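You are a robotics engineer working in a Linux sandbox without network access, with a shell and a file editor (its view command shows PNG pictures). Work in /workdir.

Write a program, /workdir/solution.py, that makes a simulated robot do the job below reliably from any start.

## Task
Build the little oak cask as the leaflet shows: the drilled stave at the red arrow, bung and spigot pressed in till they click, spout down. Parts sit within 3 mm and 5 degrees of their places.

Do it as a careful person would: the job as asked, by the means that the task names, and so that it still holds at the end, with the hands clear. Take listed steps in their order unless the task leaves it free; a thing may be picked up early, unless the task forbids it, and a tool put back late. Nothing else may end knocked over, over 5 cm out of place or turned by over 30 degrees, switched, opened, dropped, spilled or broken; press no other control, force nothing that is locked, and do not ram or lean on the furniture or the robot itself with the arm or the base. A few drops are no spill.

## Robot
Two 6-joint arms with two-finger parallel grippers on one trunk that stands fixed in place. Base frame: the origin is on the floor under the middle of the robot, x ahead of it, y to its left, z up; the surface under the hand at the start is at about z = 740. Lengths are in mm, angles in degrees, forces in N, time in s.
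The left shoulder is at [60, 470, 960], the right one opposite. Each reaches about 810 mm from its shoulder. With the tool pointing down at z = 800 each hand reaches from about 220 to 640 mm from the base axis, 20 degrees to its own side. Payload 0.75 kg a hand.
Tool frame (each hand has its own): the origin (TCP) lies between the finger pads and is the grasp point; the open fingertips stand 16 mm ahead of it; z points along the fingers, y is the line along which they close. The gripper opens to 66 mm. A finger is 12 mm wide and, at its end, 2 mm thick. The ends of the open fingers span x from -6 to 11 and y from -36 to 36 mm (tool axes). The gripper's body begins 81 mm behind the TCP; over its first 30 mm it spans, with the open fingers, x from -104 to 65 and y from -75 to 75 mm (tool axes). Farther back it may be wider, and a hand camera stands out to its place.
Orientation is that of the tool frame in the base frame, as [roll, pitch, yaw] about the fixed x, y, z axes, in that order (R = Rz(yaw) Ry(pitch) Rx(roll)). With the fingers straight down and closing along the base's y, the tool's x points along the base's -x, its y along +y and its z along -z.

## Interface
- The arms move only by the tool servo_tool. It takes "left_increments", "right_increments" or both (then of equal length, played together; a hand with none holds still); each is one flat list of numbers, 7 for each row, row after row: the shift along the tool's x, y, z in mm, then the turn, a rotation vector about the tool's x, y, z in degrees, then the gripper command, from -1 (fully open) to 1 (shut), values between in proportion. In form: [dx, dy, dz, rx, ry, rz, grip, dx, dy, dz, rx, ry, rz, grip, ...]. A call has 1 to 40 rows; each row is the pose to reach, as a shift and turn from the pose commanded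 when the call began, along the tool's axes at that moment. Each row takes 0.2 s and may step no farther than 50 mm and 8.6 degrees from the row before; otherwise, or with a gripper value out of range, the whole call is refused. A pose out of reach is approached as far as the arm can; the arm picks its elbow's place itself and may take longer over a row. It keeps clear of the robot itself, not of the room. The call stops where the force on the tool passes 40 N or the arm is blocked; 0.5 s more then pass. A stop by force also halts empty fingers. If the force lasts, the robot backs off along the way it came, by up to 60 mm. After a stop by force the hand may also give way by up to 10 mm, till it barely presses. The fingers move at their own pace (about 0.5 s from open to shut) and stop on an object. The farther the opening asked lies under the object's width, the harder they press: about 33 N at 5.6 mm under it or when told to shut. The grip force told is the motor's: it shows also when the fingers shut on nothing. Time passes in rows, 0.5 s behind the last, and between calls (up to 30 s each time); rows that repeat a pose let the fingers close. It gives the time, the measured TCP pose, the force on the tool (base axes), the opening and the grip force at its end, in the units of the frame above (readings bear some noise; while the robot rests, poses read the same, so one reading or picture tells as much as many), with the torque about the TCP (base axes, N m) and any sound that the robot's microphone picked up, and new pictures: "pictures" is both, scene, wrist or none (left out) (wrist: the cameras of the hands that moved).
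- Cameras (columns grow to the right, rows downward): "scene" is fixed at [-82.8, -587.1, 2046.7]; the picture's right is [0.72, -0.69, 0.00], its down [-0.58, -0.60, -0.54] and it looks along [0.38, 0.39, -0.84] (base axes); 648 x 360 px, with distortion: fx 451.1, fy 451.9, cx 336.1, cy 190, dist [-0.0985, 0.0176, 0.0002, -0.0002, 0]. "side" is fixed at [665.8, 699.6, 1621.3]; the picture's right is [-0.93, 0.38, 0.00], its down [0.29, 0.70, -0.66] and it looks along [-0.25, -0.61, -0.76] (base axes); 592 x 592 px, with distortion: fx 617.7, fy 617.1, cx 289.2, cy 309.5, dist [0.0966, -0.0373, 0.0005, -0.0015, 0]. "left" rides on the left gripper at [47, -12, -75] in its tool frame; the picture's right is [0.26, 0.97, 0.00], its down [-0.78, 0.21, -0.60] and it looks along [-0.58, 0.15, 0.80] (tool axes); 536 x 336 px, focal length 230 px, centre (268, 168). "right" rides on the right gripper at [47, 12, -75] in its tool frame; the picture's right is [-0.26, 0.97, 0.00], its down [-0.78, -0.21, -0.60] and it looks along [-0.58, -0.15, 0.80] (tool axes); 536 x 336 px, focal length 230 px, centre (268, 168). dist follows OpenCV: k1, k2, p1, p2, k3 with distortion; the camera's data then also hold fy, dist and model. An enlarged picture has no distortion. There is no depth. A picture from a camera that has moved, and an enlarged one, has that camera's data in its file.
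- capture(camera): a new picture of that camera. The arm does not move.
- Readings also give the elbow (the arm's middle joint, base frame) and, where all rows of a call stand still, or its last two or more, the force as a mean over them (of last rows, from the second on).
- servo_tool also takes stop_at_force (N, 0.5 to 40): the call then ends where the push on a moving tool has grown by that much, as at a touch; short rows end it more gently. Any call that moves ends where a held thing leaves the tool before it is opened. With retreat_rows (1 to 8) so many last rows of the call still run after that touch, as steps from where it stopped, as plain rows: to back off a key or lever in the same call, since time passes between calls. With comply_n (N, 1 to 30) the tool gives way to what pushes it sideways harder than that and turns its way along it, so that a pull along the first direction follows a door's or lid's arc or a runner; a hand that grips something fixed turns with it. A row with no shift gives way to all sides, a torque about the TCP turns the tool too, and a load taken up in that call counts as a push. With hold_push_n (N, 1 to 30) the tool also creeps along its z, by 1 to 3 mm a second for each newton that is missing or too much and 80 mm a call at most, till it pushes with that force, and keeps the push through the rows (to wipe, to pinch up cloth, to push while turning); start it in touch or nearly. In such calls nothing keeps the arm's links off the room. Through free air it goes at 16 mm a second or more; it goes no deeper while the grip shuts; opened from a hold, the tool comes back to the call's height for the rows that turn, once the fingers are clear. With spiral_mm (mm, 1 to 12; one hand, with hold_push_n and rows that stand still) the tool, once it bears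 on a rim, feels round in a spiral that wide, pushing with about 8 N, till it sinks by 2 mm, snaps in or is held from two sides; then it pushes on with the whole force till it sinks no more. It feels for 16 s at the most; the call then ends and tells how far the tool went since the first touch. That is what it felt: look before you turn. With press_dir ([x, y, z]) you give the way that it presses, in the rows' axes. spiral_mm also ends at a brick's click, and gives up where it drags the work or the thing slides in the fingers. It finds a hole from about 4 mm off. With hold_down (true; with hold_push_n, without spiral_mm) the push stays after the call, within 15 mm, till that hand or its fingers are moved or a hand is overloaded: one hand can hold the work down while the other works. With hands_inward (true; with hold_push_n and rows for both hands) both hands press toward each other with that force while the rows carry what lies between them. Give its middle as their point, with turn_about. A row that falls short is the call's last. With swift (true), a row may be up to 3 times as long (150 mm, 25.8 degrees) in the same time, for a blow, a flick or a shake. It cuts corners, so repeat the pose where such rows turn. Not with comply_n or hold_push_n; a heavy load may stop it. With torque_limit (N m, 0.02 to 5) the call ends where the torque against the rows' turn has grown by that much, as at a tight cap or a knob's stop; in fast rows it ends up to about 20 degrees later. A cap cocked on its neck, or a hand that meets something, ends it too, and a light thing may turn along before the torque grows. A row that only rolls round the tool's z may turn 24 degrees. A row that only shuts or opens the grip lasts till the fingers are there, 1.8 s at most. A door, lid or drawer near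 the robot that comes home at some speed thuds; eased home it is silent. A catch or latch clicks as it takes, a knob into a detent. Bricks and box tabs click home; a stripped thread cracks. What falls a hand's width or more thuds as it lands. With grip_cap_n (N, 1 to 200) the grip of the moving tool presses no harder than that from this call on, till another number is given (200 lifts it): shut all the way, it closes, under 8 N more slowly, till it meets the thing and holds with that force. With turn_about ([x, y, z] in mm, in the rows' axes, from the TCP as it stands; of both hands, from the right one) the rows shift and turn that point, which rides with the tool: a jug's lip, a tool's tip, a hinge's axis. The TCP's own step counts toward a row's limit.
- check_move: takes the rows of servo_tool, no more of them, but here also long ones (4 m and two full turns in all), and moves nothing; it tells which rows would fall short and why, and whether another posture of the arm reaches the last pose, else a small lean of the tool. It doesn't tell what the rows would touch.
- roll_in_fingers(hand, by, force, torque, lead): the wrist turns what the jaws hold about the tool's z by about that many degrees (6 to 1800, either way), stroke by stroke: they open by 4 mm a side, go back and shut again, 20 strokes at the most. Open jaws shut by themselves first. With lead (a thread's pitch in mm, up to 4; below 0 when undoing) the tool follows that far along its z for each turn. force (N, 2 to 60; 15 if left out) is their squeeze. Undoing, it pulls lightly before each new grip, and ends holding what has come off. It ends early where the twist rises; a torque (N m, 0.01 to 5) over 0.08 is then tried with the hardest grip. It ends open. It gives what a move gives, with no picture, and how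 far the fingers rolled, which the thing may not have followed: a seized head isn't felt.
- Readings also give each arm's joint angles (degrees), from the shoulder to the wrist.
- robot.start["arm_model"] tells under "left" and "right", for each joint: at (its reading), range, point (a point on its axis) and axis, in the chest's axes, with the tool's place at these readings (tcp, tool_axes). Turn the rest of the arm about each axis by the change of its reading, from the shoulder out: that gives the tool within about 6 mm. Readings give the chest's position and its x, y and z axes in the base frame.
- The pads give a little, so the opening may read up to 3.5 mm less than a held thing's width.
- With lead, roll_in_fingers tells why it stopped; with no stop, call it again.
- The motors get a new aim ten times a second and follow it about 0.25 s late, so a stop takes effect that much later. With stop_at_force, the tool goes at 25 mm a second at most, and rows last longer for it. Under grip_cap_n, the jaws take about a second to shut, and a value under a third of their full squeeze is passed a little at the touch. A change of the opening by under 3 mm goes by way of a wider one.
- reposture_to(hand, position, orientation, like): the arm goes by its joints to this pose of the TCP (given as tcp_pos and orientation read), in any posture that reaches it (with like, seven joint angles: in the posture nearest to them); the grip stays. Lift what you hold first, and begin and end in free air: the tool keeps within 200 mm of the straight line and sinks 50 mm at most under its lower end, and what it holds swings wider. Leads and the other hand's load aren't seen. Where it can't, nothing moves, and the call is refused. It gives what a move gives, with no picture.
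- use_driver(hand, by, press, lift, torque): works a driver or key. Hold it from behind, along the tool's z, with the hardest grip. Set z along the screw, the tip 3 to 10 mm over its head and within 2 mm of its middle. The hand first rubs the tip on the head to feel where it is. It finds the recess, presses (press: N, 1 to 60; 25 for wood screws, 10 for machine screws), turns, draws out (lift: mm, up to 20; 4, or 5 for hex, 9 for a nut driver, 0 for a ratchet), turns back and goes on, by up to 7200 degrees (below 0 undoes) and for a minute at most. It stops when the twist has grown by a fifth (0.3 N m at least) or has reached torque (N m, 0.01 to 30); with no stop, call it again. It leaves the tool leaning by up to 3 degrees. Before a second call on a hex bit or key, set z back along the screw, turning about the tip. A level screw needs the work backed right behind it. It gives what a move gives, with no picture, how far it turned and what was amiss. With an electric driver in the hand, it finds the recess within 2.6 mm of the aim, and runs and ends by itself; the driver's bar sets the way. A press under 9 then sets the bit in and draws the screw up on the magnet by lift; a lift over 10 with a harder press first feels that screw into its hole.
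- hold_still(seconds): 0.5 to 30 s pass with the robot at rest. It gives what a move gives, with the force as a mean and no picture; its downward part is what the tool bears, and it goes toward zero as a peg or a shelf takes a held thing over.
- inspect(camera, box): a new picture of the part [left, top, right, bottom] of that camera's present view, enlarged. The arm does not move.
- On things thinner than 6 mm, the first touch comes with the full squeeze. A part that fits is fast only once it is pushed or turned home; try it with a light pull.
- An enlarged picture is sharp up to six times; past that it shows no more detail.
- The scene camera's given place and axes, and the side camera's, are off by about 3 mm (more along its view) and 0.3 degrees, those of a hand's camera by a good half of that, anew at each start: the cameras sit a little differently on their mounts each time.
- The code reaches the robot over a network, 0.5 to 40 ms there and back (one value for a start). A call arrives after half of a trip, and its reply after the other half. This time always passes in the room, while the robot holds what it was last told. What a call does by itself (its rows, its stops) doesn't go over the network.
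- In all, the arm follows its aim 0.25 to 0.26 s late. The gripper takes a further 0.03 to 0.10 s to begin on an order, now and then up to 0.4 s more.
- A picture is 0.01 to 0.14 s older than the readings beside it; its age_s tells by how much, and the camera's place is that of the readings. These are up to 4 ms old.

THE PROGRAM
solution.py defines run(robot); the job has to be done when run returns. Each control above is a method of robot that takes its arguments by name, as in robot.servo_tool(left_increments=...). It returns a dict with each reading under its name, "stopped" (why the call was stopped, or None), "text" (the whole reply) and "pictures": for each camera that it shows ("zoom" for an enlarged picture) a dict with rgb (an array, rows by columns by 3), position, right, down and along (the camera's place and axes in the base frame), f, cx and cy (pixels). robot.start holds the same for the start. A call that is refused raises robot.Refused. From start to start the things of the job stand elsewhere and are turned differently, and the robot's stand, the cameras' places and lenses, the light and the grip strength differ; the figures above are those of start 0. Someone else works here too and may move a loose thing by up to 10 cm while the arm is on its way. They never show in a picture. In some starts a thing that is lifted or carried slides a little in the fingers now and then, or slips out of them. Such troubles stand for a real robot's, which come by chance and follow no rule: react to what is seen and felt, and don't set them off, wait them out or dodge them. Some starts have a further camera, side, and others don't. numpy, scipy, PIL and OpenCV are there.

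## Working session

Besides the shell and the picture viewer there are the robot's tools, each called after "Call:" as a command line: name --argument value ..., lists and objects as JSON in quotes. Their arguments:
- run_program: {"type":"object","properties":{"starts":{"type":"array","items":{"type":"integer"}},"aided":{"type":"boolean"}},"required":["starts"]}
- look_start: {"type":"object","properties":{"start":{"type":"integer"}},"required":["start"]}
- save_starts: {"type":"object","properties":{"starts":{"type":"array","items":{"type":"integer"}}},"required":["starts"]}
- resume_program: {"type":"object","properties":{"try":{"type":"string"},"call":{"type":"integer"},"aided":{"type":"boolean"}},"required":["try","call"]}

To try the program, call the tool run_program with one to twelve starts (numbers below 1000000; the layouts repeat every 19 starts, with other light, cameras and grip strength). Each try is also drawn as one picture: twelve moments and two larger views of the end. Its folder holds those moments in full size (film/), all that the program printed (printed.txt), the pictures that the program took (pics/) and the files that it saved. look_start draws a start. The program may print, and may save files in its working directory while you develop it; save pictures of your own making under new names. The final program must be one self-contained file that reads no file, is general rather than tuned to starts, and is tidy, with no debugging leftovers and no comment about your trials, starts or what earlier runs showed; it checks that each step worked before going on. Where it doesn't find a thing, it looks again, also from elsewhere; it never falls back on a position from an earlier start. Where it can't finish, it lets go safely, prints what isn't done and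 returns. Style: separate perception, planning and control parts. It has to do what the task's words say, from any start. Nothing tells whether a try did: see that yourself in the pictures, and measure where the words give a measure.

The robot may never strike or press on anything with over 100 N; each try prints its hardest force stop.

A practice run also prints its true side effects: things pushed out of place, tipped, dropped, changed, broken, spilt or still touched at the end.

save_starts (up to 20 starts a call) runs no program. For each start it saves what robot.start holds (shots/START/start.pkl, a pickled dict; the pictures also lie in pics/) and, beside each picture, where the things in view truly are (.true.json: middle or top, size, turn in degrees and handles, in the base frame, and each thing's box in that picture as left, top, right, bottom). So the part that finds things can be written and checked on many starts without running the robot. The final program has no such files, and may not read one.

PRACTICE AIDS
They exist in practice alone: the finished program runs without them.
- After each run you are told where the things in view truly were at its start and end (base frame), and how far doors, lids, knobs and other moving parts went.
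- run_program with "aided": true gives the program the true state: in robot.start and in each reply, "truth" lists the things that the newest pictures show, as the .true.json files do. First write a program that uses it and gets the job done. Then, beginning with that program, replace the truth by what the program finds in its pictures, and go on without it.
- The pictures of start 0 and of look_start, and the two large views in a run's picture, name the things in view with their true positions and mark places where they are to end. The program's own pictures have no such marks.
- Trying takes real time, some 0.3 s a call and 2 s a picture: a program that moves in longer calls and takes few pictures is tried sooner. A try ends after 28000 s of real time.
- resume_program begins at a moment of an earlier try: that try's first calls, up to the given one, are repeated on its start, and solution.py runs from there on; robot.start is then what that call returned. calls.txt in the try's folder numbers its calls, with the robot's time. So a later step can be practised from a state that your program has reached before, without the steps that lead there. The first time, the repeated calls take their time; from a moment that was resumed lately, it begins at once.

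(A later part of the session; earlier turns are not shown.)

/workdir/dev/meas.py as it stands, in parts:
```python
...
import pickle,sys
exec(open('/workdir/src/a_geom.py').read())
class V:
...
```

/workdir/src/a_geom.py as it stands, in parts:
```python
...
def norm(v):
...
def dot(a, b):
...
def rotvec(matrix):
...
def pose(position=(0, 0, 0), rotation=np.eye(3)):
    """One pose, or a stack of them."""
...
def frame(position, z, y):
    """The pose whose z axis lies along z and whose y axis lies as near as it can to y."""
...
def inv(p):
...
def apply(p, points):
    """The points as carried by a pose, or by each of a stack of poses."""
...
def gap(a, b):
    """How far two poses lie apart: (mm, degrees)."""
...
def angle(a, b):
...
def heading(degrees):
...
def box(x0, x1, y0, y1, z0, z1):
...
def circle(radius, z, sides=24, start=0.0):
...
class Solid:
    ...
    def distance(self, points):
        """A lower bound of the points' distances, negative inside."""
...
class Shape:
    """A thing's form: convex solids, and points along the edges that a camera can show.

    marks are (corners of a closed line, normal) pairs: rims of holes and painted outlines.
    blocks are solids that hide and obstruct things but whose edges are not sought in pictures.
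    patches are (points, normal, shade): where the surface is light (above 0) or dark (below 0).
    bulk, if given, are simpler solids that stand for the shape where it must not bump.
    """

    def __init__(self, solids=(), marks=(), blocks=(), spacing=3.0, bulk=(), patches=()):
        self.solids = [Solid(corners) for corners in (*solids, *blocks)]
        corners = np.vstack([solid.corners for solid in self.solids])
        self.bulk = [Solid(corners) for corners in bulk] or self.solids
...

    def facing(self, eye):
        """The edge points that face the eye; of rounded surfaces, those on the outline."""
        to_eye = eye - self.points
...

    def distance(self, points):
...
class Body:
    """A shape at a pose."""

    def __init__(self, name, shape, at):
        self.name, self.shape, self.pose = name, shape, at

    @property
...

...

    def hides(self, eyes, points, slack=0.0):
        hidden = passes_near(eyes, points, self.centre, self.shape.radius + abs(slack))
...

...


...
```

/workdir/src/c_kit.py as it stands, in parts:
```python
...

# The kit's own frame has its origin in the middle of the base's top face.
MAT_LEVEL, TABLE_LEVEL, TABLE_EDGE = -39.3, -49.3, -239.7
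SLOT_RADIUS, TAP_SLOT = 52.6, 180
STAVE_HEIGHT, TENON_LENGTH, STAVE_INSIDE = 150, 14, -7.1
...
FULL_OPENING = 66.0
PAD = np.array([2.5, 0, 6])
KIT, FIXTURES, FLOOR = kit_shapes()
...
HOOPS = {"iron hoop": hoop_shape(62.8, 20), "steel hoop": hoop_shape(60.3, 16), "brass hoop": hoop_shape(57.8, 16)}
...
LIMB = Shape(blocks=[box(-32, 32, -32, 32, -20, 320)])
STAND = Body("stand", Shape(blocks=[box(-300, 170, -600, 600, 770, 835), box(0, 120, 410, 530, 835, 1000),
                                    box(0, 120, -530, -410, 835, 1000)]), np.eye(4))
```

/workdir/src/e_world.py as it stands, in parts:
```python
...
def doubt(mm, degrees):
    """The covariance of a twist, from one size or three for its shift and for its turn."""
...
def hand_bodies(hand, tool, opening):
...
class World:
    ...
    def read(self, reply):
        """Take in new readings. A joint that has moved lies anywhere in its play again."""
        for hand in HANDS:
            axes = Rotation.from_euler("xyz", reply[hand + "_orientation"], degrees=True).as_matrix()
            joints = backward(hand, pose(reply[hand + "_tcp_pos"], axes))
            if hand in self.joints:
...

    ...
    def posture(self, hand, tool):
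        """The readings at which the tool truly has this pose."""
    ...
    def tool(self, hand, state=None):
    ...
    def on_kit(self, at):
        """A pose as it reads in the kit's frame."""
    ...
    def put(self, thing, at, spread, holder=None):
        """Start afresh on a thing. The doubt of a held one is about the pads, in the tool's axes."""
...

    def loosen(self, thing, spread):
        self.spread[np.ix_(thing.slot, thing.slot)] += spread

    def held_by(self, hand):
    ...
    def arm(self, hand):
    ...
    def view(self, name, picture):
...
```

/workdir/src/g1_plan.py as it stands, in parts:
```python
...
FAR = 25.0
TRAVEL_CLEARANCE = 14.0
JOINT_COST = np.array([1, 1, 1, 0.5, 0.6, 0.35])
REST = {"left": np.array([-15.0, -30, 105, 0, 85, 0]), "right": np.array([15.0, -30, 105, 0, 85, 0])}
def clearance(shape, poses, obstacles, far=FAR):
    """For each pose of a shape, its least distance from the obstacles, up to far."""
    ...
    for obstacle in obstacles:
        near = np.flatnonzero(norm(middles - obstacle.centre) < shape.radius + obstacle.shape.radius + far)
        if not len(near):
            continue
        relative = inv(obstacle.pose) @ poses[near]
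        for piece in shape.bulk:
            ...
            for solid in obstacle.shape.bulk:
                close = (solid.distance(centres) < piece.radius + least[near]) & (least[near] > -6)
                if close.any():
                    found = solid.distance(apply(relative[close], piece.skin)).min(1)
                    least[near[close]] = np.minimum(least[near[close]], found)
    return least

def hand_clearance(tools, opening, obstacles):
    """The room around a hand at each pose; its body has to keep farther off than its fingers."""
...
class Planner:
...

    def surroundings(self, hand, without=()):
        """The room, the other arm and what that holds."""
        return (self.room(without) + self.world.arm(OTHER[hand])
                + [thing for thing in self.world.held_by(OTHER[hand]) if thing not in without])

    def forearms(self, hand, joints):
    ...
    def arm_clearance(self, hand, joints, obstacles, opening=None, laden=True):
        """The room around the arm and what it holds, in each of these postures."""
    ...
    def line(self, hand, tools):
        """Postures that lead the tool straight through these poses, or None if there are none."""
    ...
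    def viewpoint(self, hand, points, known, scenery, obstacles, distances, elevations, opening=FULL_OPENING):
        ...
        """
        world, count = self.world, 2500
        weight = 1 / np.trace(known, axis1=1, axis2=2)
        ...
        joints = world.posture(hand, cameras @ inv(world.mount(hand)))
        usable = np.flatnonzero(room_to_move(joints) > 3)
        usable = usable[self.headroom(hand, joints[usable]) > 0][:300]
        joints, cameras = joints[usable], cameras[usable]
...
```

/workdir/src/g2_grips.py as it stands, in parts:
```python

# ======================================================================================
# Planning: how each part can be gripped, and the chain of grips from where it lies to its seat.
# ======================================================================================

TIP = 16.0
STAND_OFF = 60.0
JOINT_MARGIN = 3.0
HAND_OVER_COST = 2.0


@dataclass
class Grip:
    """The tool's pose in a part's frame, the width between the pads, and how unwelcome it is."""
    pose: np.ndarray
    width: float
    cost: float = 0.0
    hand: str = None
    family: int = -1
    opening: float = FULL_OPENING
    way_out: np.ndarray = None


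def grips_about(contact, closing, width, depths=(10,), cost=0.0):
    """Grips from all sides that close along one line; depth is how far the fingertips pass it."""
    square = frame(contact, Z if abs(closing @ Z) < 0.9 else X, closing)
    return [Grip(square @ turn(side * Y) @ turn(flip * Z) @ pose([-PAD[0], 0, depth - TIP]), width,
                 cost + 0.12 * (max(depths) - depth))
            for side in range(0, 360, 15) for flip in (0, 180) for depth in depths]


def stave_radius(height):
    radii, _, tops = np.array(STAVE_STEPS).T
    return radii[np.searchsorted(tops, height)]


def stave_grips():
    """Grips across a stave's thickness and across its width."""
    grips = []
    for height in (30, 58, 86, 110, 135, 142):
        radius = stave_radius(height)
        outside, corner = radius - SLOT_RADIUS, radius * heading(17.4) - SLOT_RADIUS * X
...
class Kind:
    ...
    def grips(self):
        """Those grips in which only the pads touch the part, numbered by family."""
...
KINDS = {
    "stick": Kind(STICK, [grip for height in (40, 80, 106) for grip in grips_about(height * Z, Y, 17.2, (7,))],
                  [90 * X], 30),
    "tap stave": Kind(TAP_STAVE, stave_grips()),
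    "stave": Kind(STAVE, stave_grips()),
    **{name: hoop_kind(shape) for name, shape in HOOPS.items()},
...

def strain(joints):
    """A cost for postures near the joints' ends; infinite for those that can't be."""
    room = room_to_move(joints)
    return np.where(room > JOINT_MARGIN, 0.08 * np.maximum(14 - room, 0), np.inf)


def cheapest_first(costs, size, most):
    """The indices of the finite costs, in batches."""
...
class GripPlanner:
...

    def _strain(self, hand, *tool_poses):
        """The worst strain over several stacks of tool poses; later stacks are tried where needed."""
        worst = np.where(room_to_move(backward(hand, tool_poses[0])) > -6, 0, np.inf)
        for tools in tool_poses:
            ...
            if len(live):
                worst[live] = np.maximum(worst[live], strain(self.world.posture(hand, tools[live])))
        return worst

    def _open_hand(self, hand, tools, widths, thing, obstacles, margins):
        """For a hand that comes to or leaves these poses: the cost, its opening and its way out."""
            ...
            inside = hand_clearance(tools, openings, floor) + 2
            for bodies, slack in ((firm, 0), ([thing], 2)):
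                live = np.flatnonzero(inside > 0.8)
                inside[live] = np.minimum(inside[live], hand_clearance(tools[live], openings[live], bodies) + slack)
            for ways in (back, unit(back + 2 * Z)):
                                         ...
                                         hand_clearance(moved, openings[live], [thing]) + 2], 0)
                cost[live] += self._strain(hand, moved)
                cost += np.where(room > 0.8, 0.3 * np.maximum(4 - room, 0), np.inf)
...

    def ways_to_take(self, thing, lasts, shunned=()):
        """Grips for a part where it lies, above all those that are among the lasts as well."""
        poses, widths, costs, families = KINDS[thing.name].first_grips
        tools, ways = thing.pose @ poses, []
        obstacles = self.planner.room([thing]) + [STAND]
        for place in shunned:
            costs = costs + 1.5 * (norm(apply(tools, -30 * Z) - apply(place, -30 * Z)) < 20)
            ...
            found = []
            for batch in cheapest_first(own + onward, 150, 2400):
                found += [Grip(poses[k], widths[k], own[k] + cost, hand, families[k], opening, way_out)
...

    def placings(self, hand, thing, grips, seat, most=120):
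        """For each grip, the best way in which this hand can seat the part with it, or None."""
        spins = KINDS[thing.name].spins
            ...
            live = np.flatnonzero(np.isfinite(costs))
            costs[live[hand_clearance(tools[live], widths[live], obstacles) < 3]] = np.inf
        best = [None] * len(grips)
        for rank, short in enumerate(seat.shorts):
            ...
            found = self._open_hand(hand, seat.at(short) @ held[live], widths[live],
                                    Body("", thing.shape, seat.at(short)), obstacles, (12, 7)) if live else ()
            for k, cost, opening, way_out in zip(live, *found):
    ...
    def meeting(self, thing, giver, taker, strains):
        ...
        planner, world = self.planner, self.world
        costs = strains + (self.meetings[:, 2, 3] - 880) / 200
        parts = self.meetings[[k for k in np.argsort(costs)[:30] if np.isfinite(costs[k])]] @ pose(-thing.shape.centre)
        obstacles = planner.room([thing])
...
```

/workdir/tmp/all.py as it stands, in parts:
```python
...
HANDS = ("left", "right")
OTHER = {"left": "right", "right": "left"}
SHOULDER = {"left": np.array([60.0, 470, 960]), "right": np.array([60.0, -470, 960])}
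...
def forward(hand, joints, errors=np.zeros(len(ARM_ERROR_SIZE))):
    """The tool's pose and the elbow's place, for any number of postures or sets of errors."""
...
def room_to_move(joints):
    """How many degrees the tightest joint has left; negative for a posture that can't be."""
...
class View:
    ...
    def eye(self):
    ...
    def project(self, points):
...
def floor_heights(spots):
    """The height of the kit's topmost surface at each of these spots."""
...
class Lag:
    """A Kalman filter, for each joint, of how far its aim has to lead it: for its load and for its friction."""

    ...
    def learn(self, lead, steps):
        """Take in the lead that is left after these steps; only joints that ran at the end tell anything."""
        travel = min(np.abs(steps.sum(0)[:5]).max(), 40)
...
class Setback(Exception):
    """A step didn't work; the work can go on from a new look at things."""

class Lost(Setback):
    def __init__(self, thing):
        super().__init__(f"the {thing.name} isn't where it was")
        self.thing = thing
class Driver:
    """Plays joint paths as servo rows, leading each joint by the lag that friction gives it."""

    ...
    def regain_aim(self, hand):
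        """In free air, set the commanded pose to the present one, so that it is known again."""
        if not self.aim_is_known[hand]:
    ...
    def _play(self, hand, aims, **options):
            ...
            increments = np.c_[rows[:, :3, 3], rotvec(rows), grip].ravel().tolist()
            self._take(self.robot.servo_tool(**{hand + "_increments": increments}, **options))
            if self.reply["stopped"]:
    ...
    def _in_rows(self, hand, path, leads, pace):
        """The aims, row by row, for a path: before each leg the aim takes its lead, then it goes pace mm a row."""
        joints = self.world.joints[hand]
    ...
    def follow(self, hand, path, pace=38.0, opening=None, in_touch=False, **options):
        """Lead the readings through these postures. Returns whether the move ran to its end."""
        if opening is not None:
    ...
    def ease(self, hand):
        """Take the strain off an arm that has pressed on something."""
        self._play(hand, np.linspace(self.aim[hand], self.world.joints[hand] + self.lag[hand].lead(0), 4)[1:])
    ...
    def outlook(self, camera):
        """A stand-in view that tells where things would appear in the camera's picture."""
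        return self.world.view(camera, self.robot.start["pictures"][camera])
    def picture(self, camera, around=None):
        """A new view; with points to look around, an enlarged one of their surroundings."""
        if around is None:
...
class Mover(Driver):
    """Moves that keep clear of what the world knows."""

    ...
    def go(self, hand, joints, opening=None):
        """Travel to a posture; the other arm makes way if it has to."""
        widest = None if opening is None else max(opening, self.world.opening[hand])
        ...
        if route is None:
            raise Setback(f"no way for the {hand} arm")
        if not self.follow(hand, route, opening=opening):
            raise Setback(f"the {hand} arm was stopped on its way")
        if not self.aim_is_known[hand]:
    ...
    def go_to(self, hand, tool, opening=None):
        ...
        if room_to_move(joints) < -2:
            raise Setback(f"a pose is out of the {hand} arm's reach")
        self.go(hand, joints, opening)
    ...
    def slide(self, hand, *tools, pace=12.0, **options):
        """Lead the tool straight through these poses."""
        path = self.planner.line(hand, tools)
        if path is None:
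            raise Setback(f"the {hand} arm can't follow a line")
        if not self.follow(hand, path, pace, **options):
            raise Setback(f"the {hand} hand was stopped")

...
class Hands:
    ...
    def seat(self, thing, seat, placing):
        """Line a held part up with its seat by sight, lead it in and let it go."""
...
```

View /workdir/tmp/m.png

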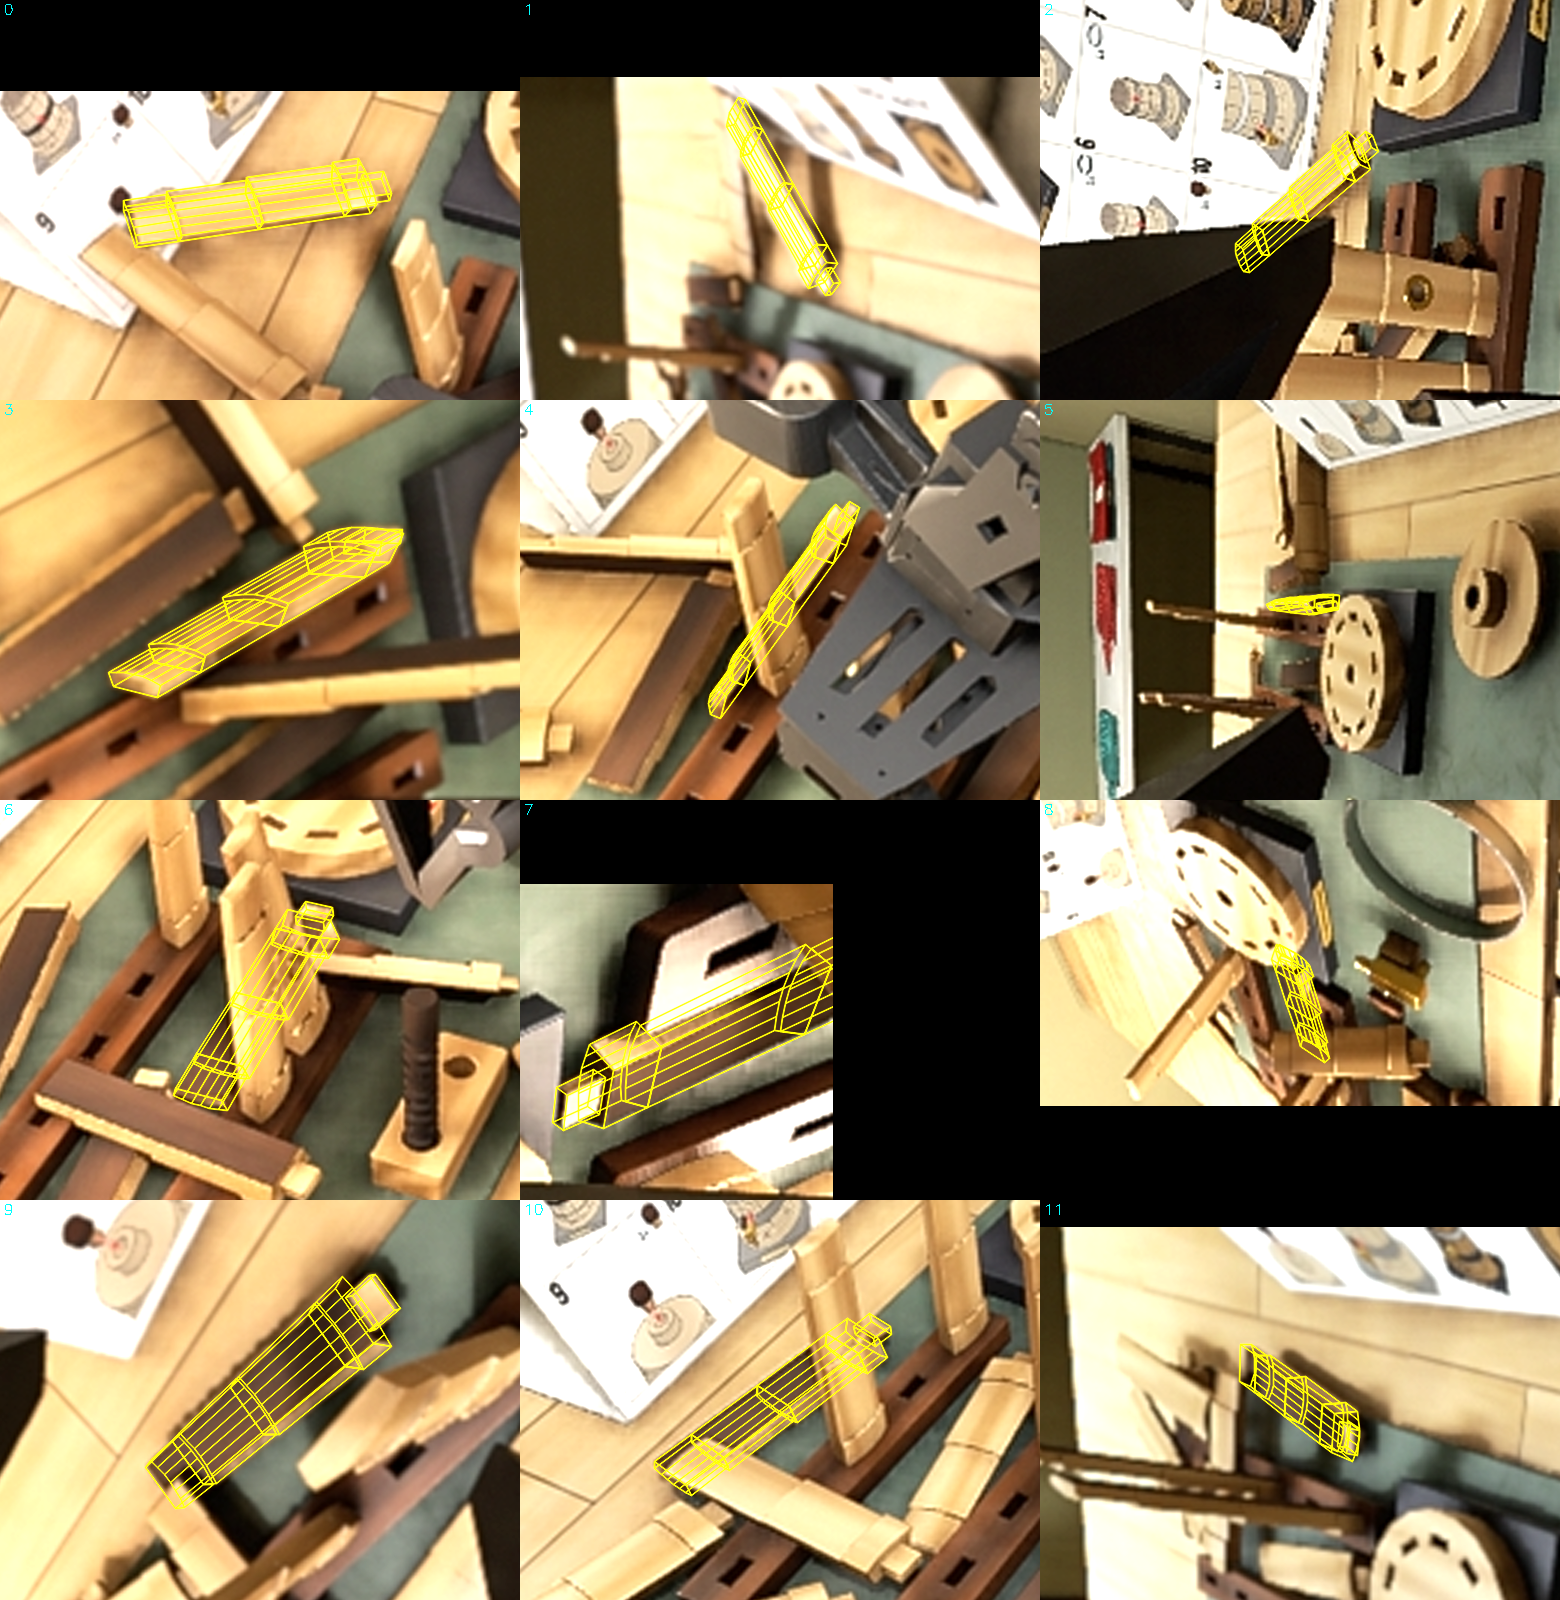

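```bash
cd /workdir && mkdir -p old/src4 && cp src/*.py old/src4/ && python - <<'E'
import re
def sub(f,a,b,n=1):
    s=open(f).read();assert s.count(a)>=1,(f,a);open(f,'w').write(s.replace(a,b) if n==0 else s.replace(a,b,n))
# ---- geometry
sub('src/a_geom.py','''    def facing(self, eye):''','''    def joined(self, bodies):
        """The same shape, with half of these bodies' edge points as well."""
        whole = copy.copy(self)
        for body in bodies:
            shape, back = body.shape, body.pose[:3, :3].T
            whole.points = np.vstack([whole.points, apply(body.pose, shape.points[::2])])
            whole.rounded = np.r_[whole.rounded, shape.rounded[::2]]
            for name in ("tangents", "normal1", "normal2"):
                setattr(whole, name, np.vstack([getattr(whole, name), getattr(shape, name)[::2] @ back]))
        return whole

    def facing(self, eye):''')
sub('src/a_geom.py','''    """A shape at a pose."""

    def __init__(self, name, shape, at):
        self.name, self.shape, self.pose = name, shape, at
''','''    """A shape at a pose; as an obstacle it counts as larger by its margin."""

    def __init__(self, name, shape, at, margin=0.0):
        self.name, self.shape, self.pose, self.margin = name, shape, at, margin
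''')
sub('src/a_geom.py','''    def hides(self, eyes, points, slack=0.0):''','''    def grown(self, margin):
        return Body(self.name, self.shape, self.pose, margin)

    def hides(self, eyes, points, slack=0.0):''')
sub('src/c_kit.py','''# The kit's own frame has its origin in the middle of the base's top face.
MAT_LEVEL, TABLE_LEVEL, TABLE_EDGE = -39.3, -49.3, -239.7''','''# The kit's own frame has its origin in the middle of the base, just under the slots' chamfers.
BASE_TOP, MAT_LEVEL, TABLE_LEVEL, TABLE_EDGE = 0.7, -39.3, -49.3, -239.7''')
sub('src/c_kit.py','''PAD = np.array([2.5, 0, 6])''','''PAD, FINGERTIPS = np.array([2.5, 0, 6]), box(-1, 8.8, -1.8, 1.8, 15.5, 15.5)''')
# ---- world
sub('src/e_world.py','''    def loosen(self, thing, spread):''','''    def count_as_seated(self, thing, seated=True):
        """The edges of the seated staves serve as the kit's own."""
        thing.seated = seated
        self.kit.shape = KIT.joined([Body(stave.name, stave.shape, self.on_kit(stave.pose))
                                     for stave in self.things if stave.seated and "stave" in stave.name])

    def loosen(self, thing, spread):''')
# ---- planning
sub('src/g1_plan.py','''TRAVEL_CLEARANCE = 14.0
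''','''TRAVEL_CLEARANCE, ARM_MARGIN = 14.0, 15.0
''')
sub('src/g1_plan.py','''        near = np.flatnonzero(norm(middles - obstacle.centre) < shape.radius + obstacle.shape.radius + far)
        if not len(near):
            continue
''','''        margin = obstacle.margin
        near = np.flatnonzero(norm(middles - obstacle.centre) - margin < shape.radius + obstacle.shape.radius + far)
        if not len(near):
            continue
''')
sub('src/g1_plan.py','''                close = (solid.distance(centres) < piece.radius + least[near]) & (least[near] > -6)
                if close.any():
                    found = solid.distance(apply(relative[close], piece.skin)).min(1)
''','''                close = (solid.distance(centres) - margin < piece.radius + least[near]) & (least[near] > -6 - margin)
                if close.any():
                    found = solid.distance(apply(relative[close], piece.skin)).min(1) - margin
''')
sub('src/g1_plan.py','''    def surroundings(self, hand, without=()):
        """The room, the other arm and what that holds."""
        return (self.room(without) + self.world.arm(OTHER[hand])
                + [thing for thing in self.world.held_by(OTHER[hand]) if thing not in without])
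''','''    def other_arm(self, hand):
        """The other arm and what that holds."""
        return [body.grown(ARM_MARGIN) for body in self.world.arm(OTHER[hand])] + self.world.held_by(OTHER[hand])

    def surroundings(self, hand):
        return self.room() + self.other_arm(hand)
''')
sub('src/g1_plan.py','''        usable = np.flatnonzero(room_to_move(joints) > 3)
''','''        usable = np.flatnonzero((room_to_move(joints) > 5) & (np.abs(joints[:, 3]) < 115))
''')
sub('src/g1_plan.py','''world, count = self.world, 2500''','''world, count = self.world, 3500''')

s=open('src/g2_grips.py').read()
a=s.index('@dataclass\nclass Seat:');b=s.index('@dataclass\nclass Placing:')
s=s[:a]+'''@dataclass(eq=False)
class Seat:
    """Where a part belongs: its pose on the kit, or on the part of another seat, and how it gets there.

    It enters along way, with tip first, for a length of engage; before that it comes from aside.
    It may be let go short of the seat by any of shorts, and may get caught at any of perches.
    A part with play has to be centred by sight. thing is the part that has been let go here.
    """
    name: str
    kit: Thing
    goal: np.ndarray
    way: np.ndarray
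    tip: np.ndarray
    engage: float
    shorts: tuple = (0,)
    perches: tuple = (0, 5)
    aside: np.ndarray = field(default_factory=lambda: 0 * X)
    on: "Seat" = None
    has_play: bool = False
    needs_click: bool = False
    thing: Thing = None

    @property
    def host(self):
        return self.on.thing if self.on else self.kit

    @property
    def is_filled(self):
        return self.thing is not None and self.thing.seated

    @property
    def inward(self):
        """The way in, in the base frame."""
        return self.at(0)[:3, :3] @ self.way

    def at(self, height, aside=0.0):
        return self.host.pose @ self.goal @ pose(aside * self.aside - height * self.way)

    def miss(self, at):
        """How far the tip of a part at this pose is from its place: short of it, and off its line; and its slant."""
        relative = inv(self.at(0)) @ at
        offset = apply(relative, self.tip) - self.tip
        is_round = len(KINDS[self.name].spins) > 1
        return (-offset @ self.way, norm(np.cross(offset, self.way)),
                angle(relative[:3, 2], Z) if is_round else norm(rotvec(relative)))

    def is_home(self, at):
        short, off, slant = self.miss(at)
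        return short < 1.6 and off < 2.8 and slant < (2 if self.name in HOOPS else 3.5)


'''+s[b:]
open('src/g2_grips.py','w').write(s)
f='src/g2_grips.py'
sub(f,'''def strain(joints):
    """A cost for postures near the joints' ends; infinite for those that can't be."""
    room = room_to_move(joints)
    return np.where(room > JOINT_MARGIN, 0.08 * np.maximum(14 - room, 0), np.inf)
''','''def strain(joints, slack=0.0):
    """A cost for postures near the joints' ends; infinite for those that can't be."""
    room = room_to_move(joints)
    costs = 0.06 * np.maximum(14 - room, 0) + 0.25 * np.maximum(7 - room, 0)
    return np.where(room > JOINT_MARGIN - 1.5 * slack, costs, np.inf)
''')
sub(f,'''    def _strain(self, hand, *tool_poses):''','''    def strain_at(self, hand, *tool_poses, slack=0.0):''')
sub(f,'''tool_poses[0])) > -6, 0, np.inf)''','''tool_poses[0])) > -6 - slack, 0, np.inf)''')
sub(f,'''strain(self.world.posture(hand, tools[live])))''','''strain(self.world.posture(hand, tools[live]), slack))''')
sub(f,'self._strain(','self.strain_at(',0)
sub(f,'''    def _open_hand(self, hand, tools, widths, thing, obstacles, margins):''','''    def _open_hand(self, hand, tools, widths, thing, obstacles, margins, slack=0.0):''')
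sub(f,'''            for bodies, slack in ((firm, 0), ([thing], 2)):
                live = np.flatnonzero(inside > 0.8)
                inside[live] = np.minimum(inside[live], hand_clearance(tools[live], openings[live], bodies) + slack)''','''            for bodies, leeway in ((firm, 0), ([thing], 2)):
                live = np.flatnonzero(inside > 0.8)
                inside[live] = np.minimum(inside[live], hand_clearance(tools[live], openings[live], bodies) + leeway)''')
sub(f,'''cost[live] += self.strain_at(hand, moved)''','''cost[live] += self.strain_at(hand, moved, slack=slack)''')
sub(f,'''    def ways_to_take(self, thing, lasts, shunned=()):
        """Grips for a part where it lies, above all those that are among the lasts as well."""
        poses, widths, costs, families = KINDS[thing.name].first_grips
        tools, ways = thing.pose @ poses, []
        obstacles = self.planner.room([thing]) + [STAND]
''','''    def stands_in_a_hole(self, thing):
        return clearance(thing.shape, thing.pose[None], self.planner.room()[1:2])[0] < -4 and thing.pose[2, 2] > 0.98

    def ways_to_take(self, thing, lasts, shunned=(), most=2400):
        """Grips for a part where it lies, above all those that are among the lasts as well."""
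        poses, widths, costs, families = KINDS[thing.name].first_grips
        tools, ways = thing.pose @ poses, []
        obstacles = self.planner.room([thing]) + [STAND]
        if self.stands_in_a_hole(thing):
            costs = np.where(families < 0, np.inf, costs)
''')
sub(f,'cheapest_first(own + onward, 150, 2400)','cheapest_first(own + onward, 150, most)')
sub(f,'''    def placings(self, hand, thing, grips, seat, most=120):
        """For each grip, the best way in which this hand can seat the part with it, or None."""''','''    def placings(self, hand, thing, grips, seat, slack=0.0, most=120):
        """For each grip, the best way in which this hand can seat the part with it, or None.

        slack is how much of the usual margins may be given up.
        """''')
sub(f,'''        obstacles = self.planner.room([thing]) + [STAND]
        coming = ''','''        obstacles = [body.grown(-slack) for body in self.planner.room([thing])] + [STAND]
        coming = ''')
sub(f,'''        costs = costs + self.strain_at(hand, *coming, seat.at(seat.shorts[-1]) @ held)
''','''        costs = (costs + norm(held[:, :3, 3] - seat.tip) / 250
                 + self.strain_at(hand, *coming, seat.at(seat.shorts[-1]) @ held, slack=slack))
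''')
sub(f,'''            costs[live[hand_clearance(tools[live], widths[live], obstacles) < 3]] = np.inf
''','''            room = hand_clearance(tools[live], widths[live], obstacles)
            costs[live] += np.where(room < 3, np.inf, 0.08 * np.maximum(6 - room, 0))
''')
sub(f,'''seat.at(short)), obstacles, (12, 7)) if live else ()''','''seat.at(short)), obstacles, (12, 7), slack) if live else ()''')
sub(f,'''        costs = strains + (self.meetings[:, 2, 3] - 880) / 200
''','''        x, y, z = world.on_kit(self.meetings)[:, :3, 3].T
        costs = strains + z / 200 + np.maximum(TABLE_EDGE + 100 - x, 0) / 70 + np.maximum(120 - np.hypot(x, y), 0) / 80
''')
open(f,'a').write('''

# ======================================================================================
# Planning: pressing on a part, dragging it, and laying it down.
# ======================================================================================

@dataclass
class Touch:
    """Shut fingertips that meet a point of a part and then go on by a shift, all in the part's frame."""
    cost: float
    hand: str
    pose: np.ndarray
    point: np.ndarray
    shift: np.ndarray


def pressing_points(thing, seat):
    """Where a part that hangs short of its seat is pressed."""
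    if thing.name in HOOPS or thing.name == "lid":
        radius, height = (thing.shape.corners[:, 0].max() - 0.5, thing.shape.corners[:, 2].max())
        rim = circle(44, 7.3, 36) if thing.name == "lid" else circle(radius, height, 36)
        return apply(thing.pose, rim[np.argsort(-apply(thing.pose, rim)[:, 2])[:7]])
    ends = {"stick": 120 * Z, "bung": 14.1 * Z, "spigot": -39.1 * X}
    return apply(thing.pose, np.array([ends.get(seat.name, [-2.5, 0, STAVE_HEIGHT])]))


class TouchPlanner:
    def __init__(self, grips):
        self.grips, self.planner, self.world, self.random = grips, grips.planner, grips.world, grips.planner.random

    def touch(self, thing, points, way, shifts=None, worth=0.0, count=4000):
        """The best way to press along way on one of these points, each with its shift and its worth; or None."""
        shifts = np.zeros_like(points) if shifts is None else shifts
        which = self.random.integers(len(points), size=count)
        tools = frame(0 * Z, way + 0.75 * self.random.normal(size=(count, 3)), self.random.normal(size=(count, 3)))
        corners = apply(tools, FINGERTIPS)
        foremost = np.exp(corners @ way - (corners @ way).max(1, keepdims=True))
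        tools = pose(points[which] - (corners * foremost[..., None]).sum(1) / foremost.sum(1, keepdims=True)) @ tools
        slant = angle(tools[:, :3, 2], way)
        costs = np.where(slant < 62, slant / 40, np.inf) - np.broadcast_to(worth, len(points))[which]
        stages = [pose(-4 * way) @ tools, pose(shifts[which]) @ tools, pose(-14 * way) @ tools,
                  pose(-14 * way) @ tools @ pose(-STAND_OFF * Z)]
        obstacles, found = self.planner.room([thing]) + [STAND], []
        for hand in HANDS:
            own = costs + self.grips.strain_at(hand, *stages)
            for batch in cheapest_first(own, 100, 800):
                room = np.min([hand_clearance(stage[batch], 0, obstacles) + 1.5 for stage in stages]
                              + [hand_clearance(stage[batch], 0, [thing]) + 2 for stage in stages[::2]], 0)
                room[clearance(LIMB, self.planner.forearms(hand, self.world.posture(hand, tools[batch])), obstacles) < 12] = 0
                found += [(own[k] + 0.3 * max(4 - free, 0), hand, k) for k, free in zip(batch, room) if free > 1]
                if sum(other == hand for _, other, _ in found) > 10:
                    break
        if not found:
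            return None
        cost, hand, k = min(found)
        back = inv(thing.pose)
        return Touch(cost, hand, back @ tools[k], apply(back, points[which[k]]), back[:3, :3] @ shifts[which[k]])

    def drag(self, thing, count=400):
        """A touch that draws a part out of a tight spot or nearer to an arm; or None."""
        shape, obstacles = thing.shape, self.planner.room([thing])[1:]
        skin = apply(thing.pose, np.vstack([solid.skin for solid in shape.bulk[:1]]))
        axis = thing.pose[:3, 2]
        along = (skin - thing.centre) @ axis
        stations = self.random.uniform(-0.8, 0.8, count) * along.max()
        heights = np.exp((skin[:, 2] - skin[:, 2].max()) / 3) * (np.abs(along - stations[:, None]) < 12) + 1e-30
        points = heights @ skin / heights.sum(1, keepdims=True)
        shifts = heading(self.random.uniform(0, 360, count)) * self.random.uniform(12, 50, (count, 1))
        ends = pose(shifts + 4 * Z) @ thing.pose
        start = clearance(shape, pose(4 * Z) @ thing.pose[None], obstacles)[0]
        halfway, room = (clearance(shape, poses, obstacles) for poses in (pose(4 * Z + shifts / 2) @ thing.pose, ends))
        reach = np.min([norm((apply(ends, shape.centre) - shoulder)[:, :2]) for shoulder in SHOULDER.values()], 0)
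        worth = np.minimum(room, 14) / 6 - np.maximum(reach - 560, 0) / 25 - np.abs(stations) / 70
        on_table = apply(self.world.on_kit(ends), shape.centre)[:, 0] > TABLE_EDGE + 40
        usable = on_table & (np.minimum(halfway, room) > min(start, 0) - 3)
        if not usable.any():
            return None
        worth = worth + 0.3 * self.random.normal(size=count)
        return self.touch(thing, points[usable], -Z, shifts[usable], worth[usable], 12000)

    def resting_place(self, thing, count=20000):
        """A tool pose at which the held part hangs low over a free spot of the mat or the table; or None."""
        hand, world = thing.holder, self.world
        side = 1 if hand == "left" else -1
        spots = self.random.uniform([-150, 130], [40, 500], (count, 2)) * [1, side]
        in_hand = inv(world.tool(hand)) @ thing.pose
        parts = pose(np.c_[spots, floor_heights(spots)], Rotation.random(count, self.random).as_matrix())
        parts = world.kit.pose @ parts @ pose(-thing.shape.centre)
        bodies = [Body("", thing.shape, in_hand), *hand_bodies(hand, np.eye(4), world.opening[hand] + 12)]
        corners = np.vstack([apply(body.pose, body.shape.corners[::len(body.shape.corners) // 48 + 1]) for body in bodies])
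        floors = apply(parts, thing.shape.centre)[:, 2]
        lifts = floors - apply(parts @ inv(in_hand), corners)[..., 2].min(1) + 5
        tools = pose(np.outer(lifts, Z)) @ parts @ inv(in_hand)
        costs = lifts / 8 + 10 * (parts[:, 2, 2] < 0) * (thing.name == "lid") + self.grips.strain_at(hand, tools, pose(50 * Z) @ tools)
        obstacles = self.planner.room()
        for batch in cheapest_first(costs, 100, 1500):
            joints = world.posture(hand, tools[batch])
            free = ((self.planner.arm_clearance(hand, joints, obstacles[1:], FULL_OPENING) > 12)
                    & (self.planner.arm_clearance(hand, joints, obstacles[:1]) > -3))
            if free.any():
                return tools[batch[free][0]]
        return None
''')
E
cat > src/h_control.py <<'E'


# ======================================================================================
# Control: moving the soft arms, working the grippers and taking pictures.
# ======================================================================================

FRICTION_LAG = np.array([0.26, 0.75, 0.42, 0.2, 0.17, 0.27])
JOINT_STIFFNESS = np.array([0.85, 2.6, 2.2, 1.1, 0.64, 0.15])  # N m per degree
LEAST_STEP = np.array([0.5, 0.7, 0.7, 0.55, 0.55, 0.6])
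SHUT = 0.0


class Lag:
    """A Kalman filter, for each joint, of how far its aim has to lead it: for its load and for its friction."""

    def __init__(self):
        self.state = np.c_[np.zeros(6), FRICTION_LAG]
        self.spread = np.array([np.diag([0.3, 0.25 * size]) ** 2 for size in FRICTION_LAG])

    def lead(self, ways):
        return self.state[:, 0] + ways * self.state[:, 1]

    def learn(self, lead, steps):
        """Take in the lead that is left after these steps; only joints that ran at the end tell anything."""
        travel = min(np.abs(steps.sum(0)[:5]).max(), 40)
        self.spread[:, 0, 0] += 0.05 ** 2 + (travel * np.array([0.001, 0.012, 0.008, 0.012, 0.008, 0.003])) ** 2
        slopes = np.c_[np.ones(6), np.sign(steps[-1])]
        along = (self.spread @ slopes[..., None])[..., 0]
        gain = along / (dot(slopes, along) + 0.17 ** 2)[:, None] * (np.abs(steps[-1]) > 0.4)[:, None]
        self.state += gain * np.clip(lead - dot(slopes, self.state), -1, 1)[:, None]
        self.spread -= gain[:, :, None] * along[:, None, :]


class Setback(Exception):
    """A step didn't work; the work can go on from a new look at things."""


class Lost(Setback):
    def __init__(self, thing, what="isn't where it was"):
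        super().__init__(f"the {thing.name} {what}")
        self.thing = thing


class Driver:
    """Plays joint paths as servo rows, leading each joint by the lag that friction gives it."""

    def __init__(self, robot, world):
        self.robot, self.world, self.reply = robot, world, robot.start
        self.aim = dict(world.joints)
        self.lag = {hand: Lag() for hand in HANDS}
        self.opening = {hand: FULL_OPENING for hand in HANDS}
        self.aim_is_known = {hand: False for hand in HANDS}
        self.clicks = 0

    def _take(self, reply):
        self.reply = reply
        self.world.read(reply)
        self.clicks += "click" in reply["text"]

    def _lose_aim(self, hand):
        self.aim[hand], self.aim_is_known[hand] = self.world.joints[hand], False

    def _check_hold(self, hand):
        for thing in self.world.held_by(hand) if self.opening[hand] == SHUT else ():
            if "left the tool" in (self.reply["stopped"] or "") or (self.world.opening[hand] < 3 and thing.name not in HOOPS):
                self.world.put(thing, thing.pose, doubt(5, 5))
                raise Lost(thing, "has slipped out")

    def regain_aim(self, hand):
        """In free air, set the commanded pose to the present one, so that it is known again."""
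        if not self.aim_is_known[hand]:
            joints = self.world.joints[hand]
            try:
                self._take(self.robot.reposture_to(hand=hand, position=list(self.reply[hand + "_tcp_pos"]),
                                                   orientation=list(self.reply[hand + "_orientation"])))
                self.aim[hand], self.aim_is_known[hand] = joints, True
            except self.robot.Refused:
                pass

    def _play(self, hand, aims, most_lag=np.inf):
        """Send commanded postures as rows. Returns whether all of them ran, with no joint left far behind."""
        for part in np.array_split(aims, (len(aims) + 39) // 40):
            rows = inv(forward(hand, self.aim[hand])[0]) @ forward(hand, part)[0]
            grip = np.full(len(rows), 1 - 2 * self.opening[hand] / FULL_OPENING)
            increments = np.c_[rows[:, :3, 3], rotvec(rows), grip].ravel().tolist()
            self._take(self.robot.servo_tool(**{hand + "_increments": increments}))
            self.aim[hand] = part[-1]
            stopped = (self.reply["stopped"] or "commanded pose is now" in self.reply["text"]
                       or np.abs(part[-1] - self.world.joints[hand]).max() > most_lag)
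            if stopped:
                self._lose_aim(hand)
            self._check_hold(hand)
            if stopped:
                return False
        return True

    def _in_rows(self, hand, path, leads, pace):
        """The aims, row by row, for a path: before each leg the aim takes its lead, then it goes pace mm a row."""
        joints = self.world.joints[hand]
        stops = np.c_[np.repeat([joints, *path], 2, 0)[:-1], np.repeat([self.aim[hand] - joints, *leads], 2, 0)[1:]]
        fine = np.vstack([stops[:1], *[np.linspace(a, b, 30)[1:] for a, b in zip(stops, stops[1:])]])
        tools = forward(hand, fine[:, :6])[0]
        mm, degrees = gap(tools[:-1], tools[1:])
        effort = np.max([mm / pace, degrees / min(7.2, pace / 3),
                         (np.abs(np.diff(fine, axis=0)) / np.repeat([11, 0.9], 6)).max(1)], 0)
        done = np.r_[0, np.cumsum(effort + 1e-9)]
        marks = np.linspace(0, done[-1], int(done[-1]) + 2)[1:]
        if pace > 6:
            marks = np.r_[marks[:-1], done[-1] - marks[0] * np.array([0.45, 0.15, 0])]
        rows = np.column_stack([np.interp(marks, done, column) for column in fine.T])
        return rows[:, :6] + rows[:, 6:]

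    def follow(self, hand, path, pace=38.0, opening=None, in_touch=False):
        """Lead the readings through these postures. Returns whether the move ran to its end."""
        if opening is not None:
            self.opening[hand] = opening
        path, lag = np.atleast_2d(path), self.lag[hand]
        steps = np.diff(np.vstack([self.world.joints[hand], path]), axis=0)
        ways = np.clip(steps / np.minimum(0.15, 0.1 * np.abs(steps).max(1, keepdims=True) + 1e-6), -1, 1)
        finished = self._play(hand, self._in_rows(hand, path, lag.lead(ways), pace), np.inf if in_touch else 6)
        if finished and not in_touch:
            lag.learn(self.aim[hand] - self.world.joints[hand], steps)
        return finished

    def grip(self, hand, opening):
        self.opening[hand] = opening
        self._play(hand, np.array([self.aim[hand]] * 3))
        return self.world.opening[hand]

    def _shift_aim(self, hand, aim, step):
        return self._play(hand, np.linspace(self.aim[hand], aim, int(np.abs(aim - self.aim[hand]).max() / step) + 3)[1:])

    def ease(self, hand):
        """Take the strain off an arm that has pressed on something."""
        self._shift_aim(hand, self.world.joints[hand] + self.lag[hand].lead(0), 1.2)

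    def slopes(self, hand, point):
        """How a point that rides with the tool moves with each joint, in m per radian."""
        tools = self.world.reach(hand, self.world.joints[hand] + 0.01 * np.eye(6))[0]
        return np.degrees(apply(tools @ inv(self.world.tool(hand)), point) - point) / 10

    def give(self, hand, point, force):
        """How many degrees each joint gives under a force at a point that rides with the tool."""
        return self.slopes(hand, point) @ force / JOINT_STIFFNESS

    def lean(self, hand, tool, point, force):
        """Aim beyond a pose by just as much as makes a point of the hand push with this force when it is there."""
        aim = self.world.posture(hand, tool) + self.give(hand, point, force)
        ways = np.clip((aim - self.world.joints[hand]) / 0.15, -1, 1)
        return self._shift_aim(hand, aim + self.lag[hand].lead(ways), 0.55)

    def outlook(self, camera):
        """A stand-in view that tells where things would appear in the camera's picture."""
        return self.world.view(camera, self.robot.start["pictures"][camera])

    def picture(self, camera, around=None):
        """A new view; with points to look around, an enlarged one of their surroundings."""
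        if around is None:
            return self.world.view(camera, self.robot.capture(camera=camera)["pictures"][camera])
        whole = self.outlook(camera)
        pixels = whole.project(around)
        low, high = pixels.min(0), pixels.max(0)
        half = whole.size / 2 * np.clip(((high - low + 8) / whole.size).max(), 1 / 6, 1)
        middle = np.clip((low + high) / 2, half, whole.size - half)
        frame_box = np.r_[middle - half, middle + half].astype(int).tolist()
        return self.world.view(camera, self.robot.inspect(camera=camera, box=frame_box)["pictures"]["zoom"])


class Mover(Driver):
    """Moves that keep clear of what the world knows."""

    def __init__(self, robot, planner):
        super().__init__(robot, planner.world)
        self.planner = planner

    def go(self, hand, joints, opening=None):
        """Travel to a posture; the other arm makes way if it has to."""
        widest = None if opening is None else max(opening, self.world.opening[hand])
        route = self.planner.route(hand, joints, widest)
        if route is None and joints is not REST[hand]:
            self.park(OTHER[hand])
            route = self.planner.route(hand, joints, widest)
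        if route is None:
            raise Setback(f"no way for the {hand} arm")
        if not self.follow(hand, route, opening=opening):
            raise Setback(f"the {hand} arm was stopped on its way")
        if not self.aim_is_known[hand]:
            self.regain_aim(hand)
            self.follow(hand, joints)

    def go_to(self, hand, tool, opening=None):
        joints = self.world.posture(hand, tool)
        if room_to_move(joints) < -3:
            raise Setback(f"a pose is out of the {hand} arm's reach")
        self.go(hand, joints, opening)

    def park(self, hand):
        if np.abs(self.world.joints[hand] - REST[hand]).max() > 2:
            self.go(hand, REST[hand])

    def make_room(self, hand, *tools):
        """Park the other arm if it would be near this one at any of these poses."""
        joints = self.world.posture(hand, np.array(tools))
        if self.planner.arm_clearance(hand, joints, self.planner.other_arm(hand), FULL_OPENING).min() < FAR:
            self.park(OTHER[hand])

    def slide(self, hand, *tools, pace=12.0, **options):
        """Lead the tool straight through these poses."""
        path = self.planner.line(hand, tools)
        if path is None:
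            raise Setback(f"the {hand} arm can't follow a line")
        if not self.follow(hand, path, pace, **options):
            raise Setback(f"the {hand} hand was stopped")

    def back_off(self, hand, way):
        """Draw the hand away along a vector, as far as the arm can follow it."""
        for share in (1, 0.6, 0.3):
            path = self.planner.line(hand, [pose(share * way) @ self.world.tool(hand)])
            if path is not None:
                return self.follow(hand, path, 10, in_touch=True)
        return False

    def land(self, hand, start, tool):
        """Come to a pose from about a start, with every joint running: one that is to move just a little sticks."""
        world = self.world
        first, goal = world.posture(hand, np.array([start, tool]))
        ways = np.where(np.abs(goal - first) > 0.15, np.sign(goal - first), box(*[1, -1] * 3).repeat(8, 0)[:, [0, 1, 2] * 2])
        ways[:, 3:] = np.where(np.abs(goal - first)[3:] > 0.15, ways[:, 3:], np.tile(box(*[1, -1] * 3), (8, 1)))
        firsts = goal - ways * np.maximum(np.abs(goal - first), LEAST_STEP)
        points = np.vstack([FINGERTIPS, *[apply(inv(world.tool(hand)) @ thing.pose, thing.shape.corners)
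                                          for thing in world.held_by(hand)]])
        stray = norm(apply(world.reach(hand, firsts)[0], points) - apply(start, points)).max(1)
        if not self.follow(hand, [firsts[stray.argmin()], goal], 4.5):
            raise Setback(f"the {hand} hand was stopped")
E
python - <<'E'
f='/workdir/src/h_control.py';s=open(f).read()
a=s.index("        ways = np.where(np.abs(goal - first) > 0.15");b=s.index("        firsts = goal - ways")
s=s[:a]+"        ways = np.where(np.abs(goal - first) > 0.15, np.sign(goal - first), list(itertools.product((1, -1), repeat=6)))\n"+s[b:]
open(f,'w').write(s)
E
```

```text
(no output)
```

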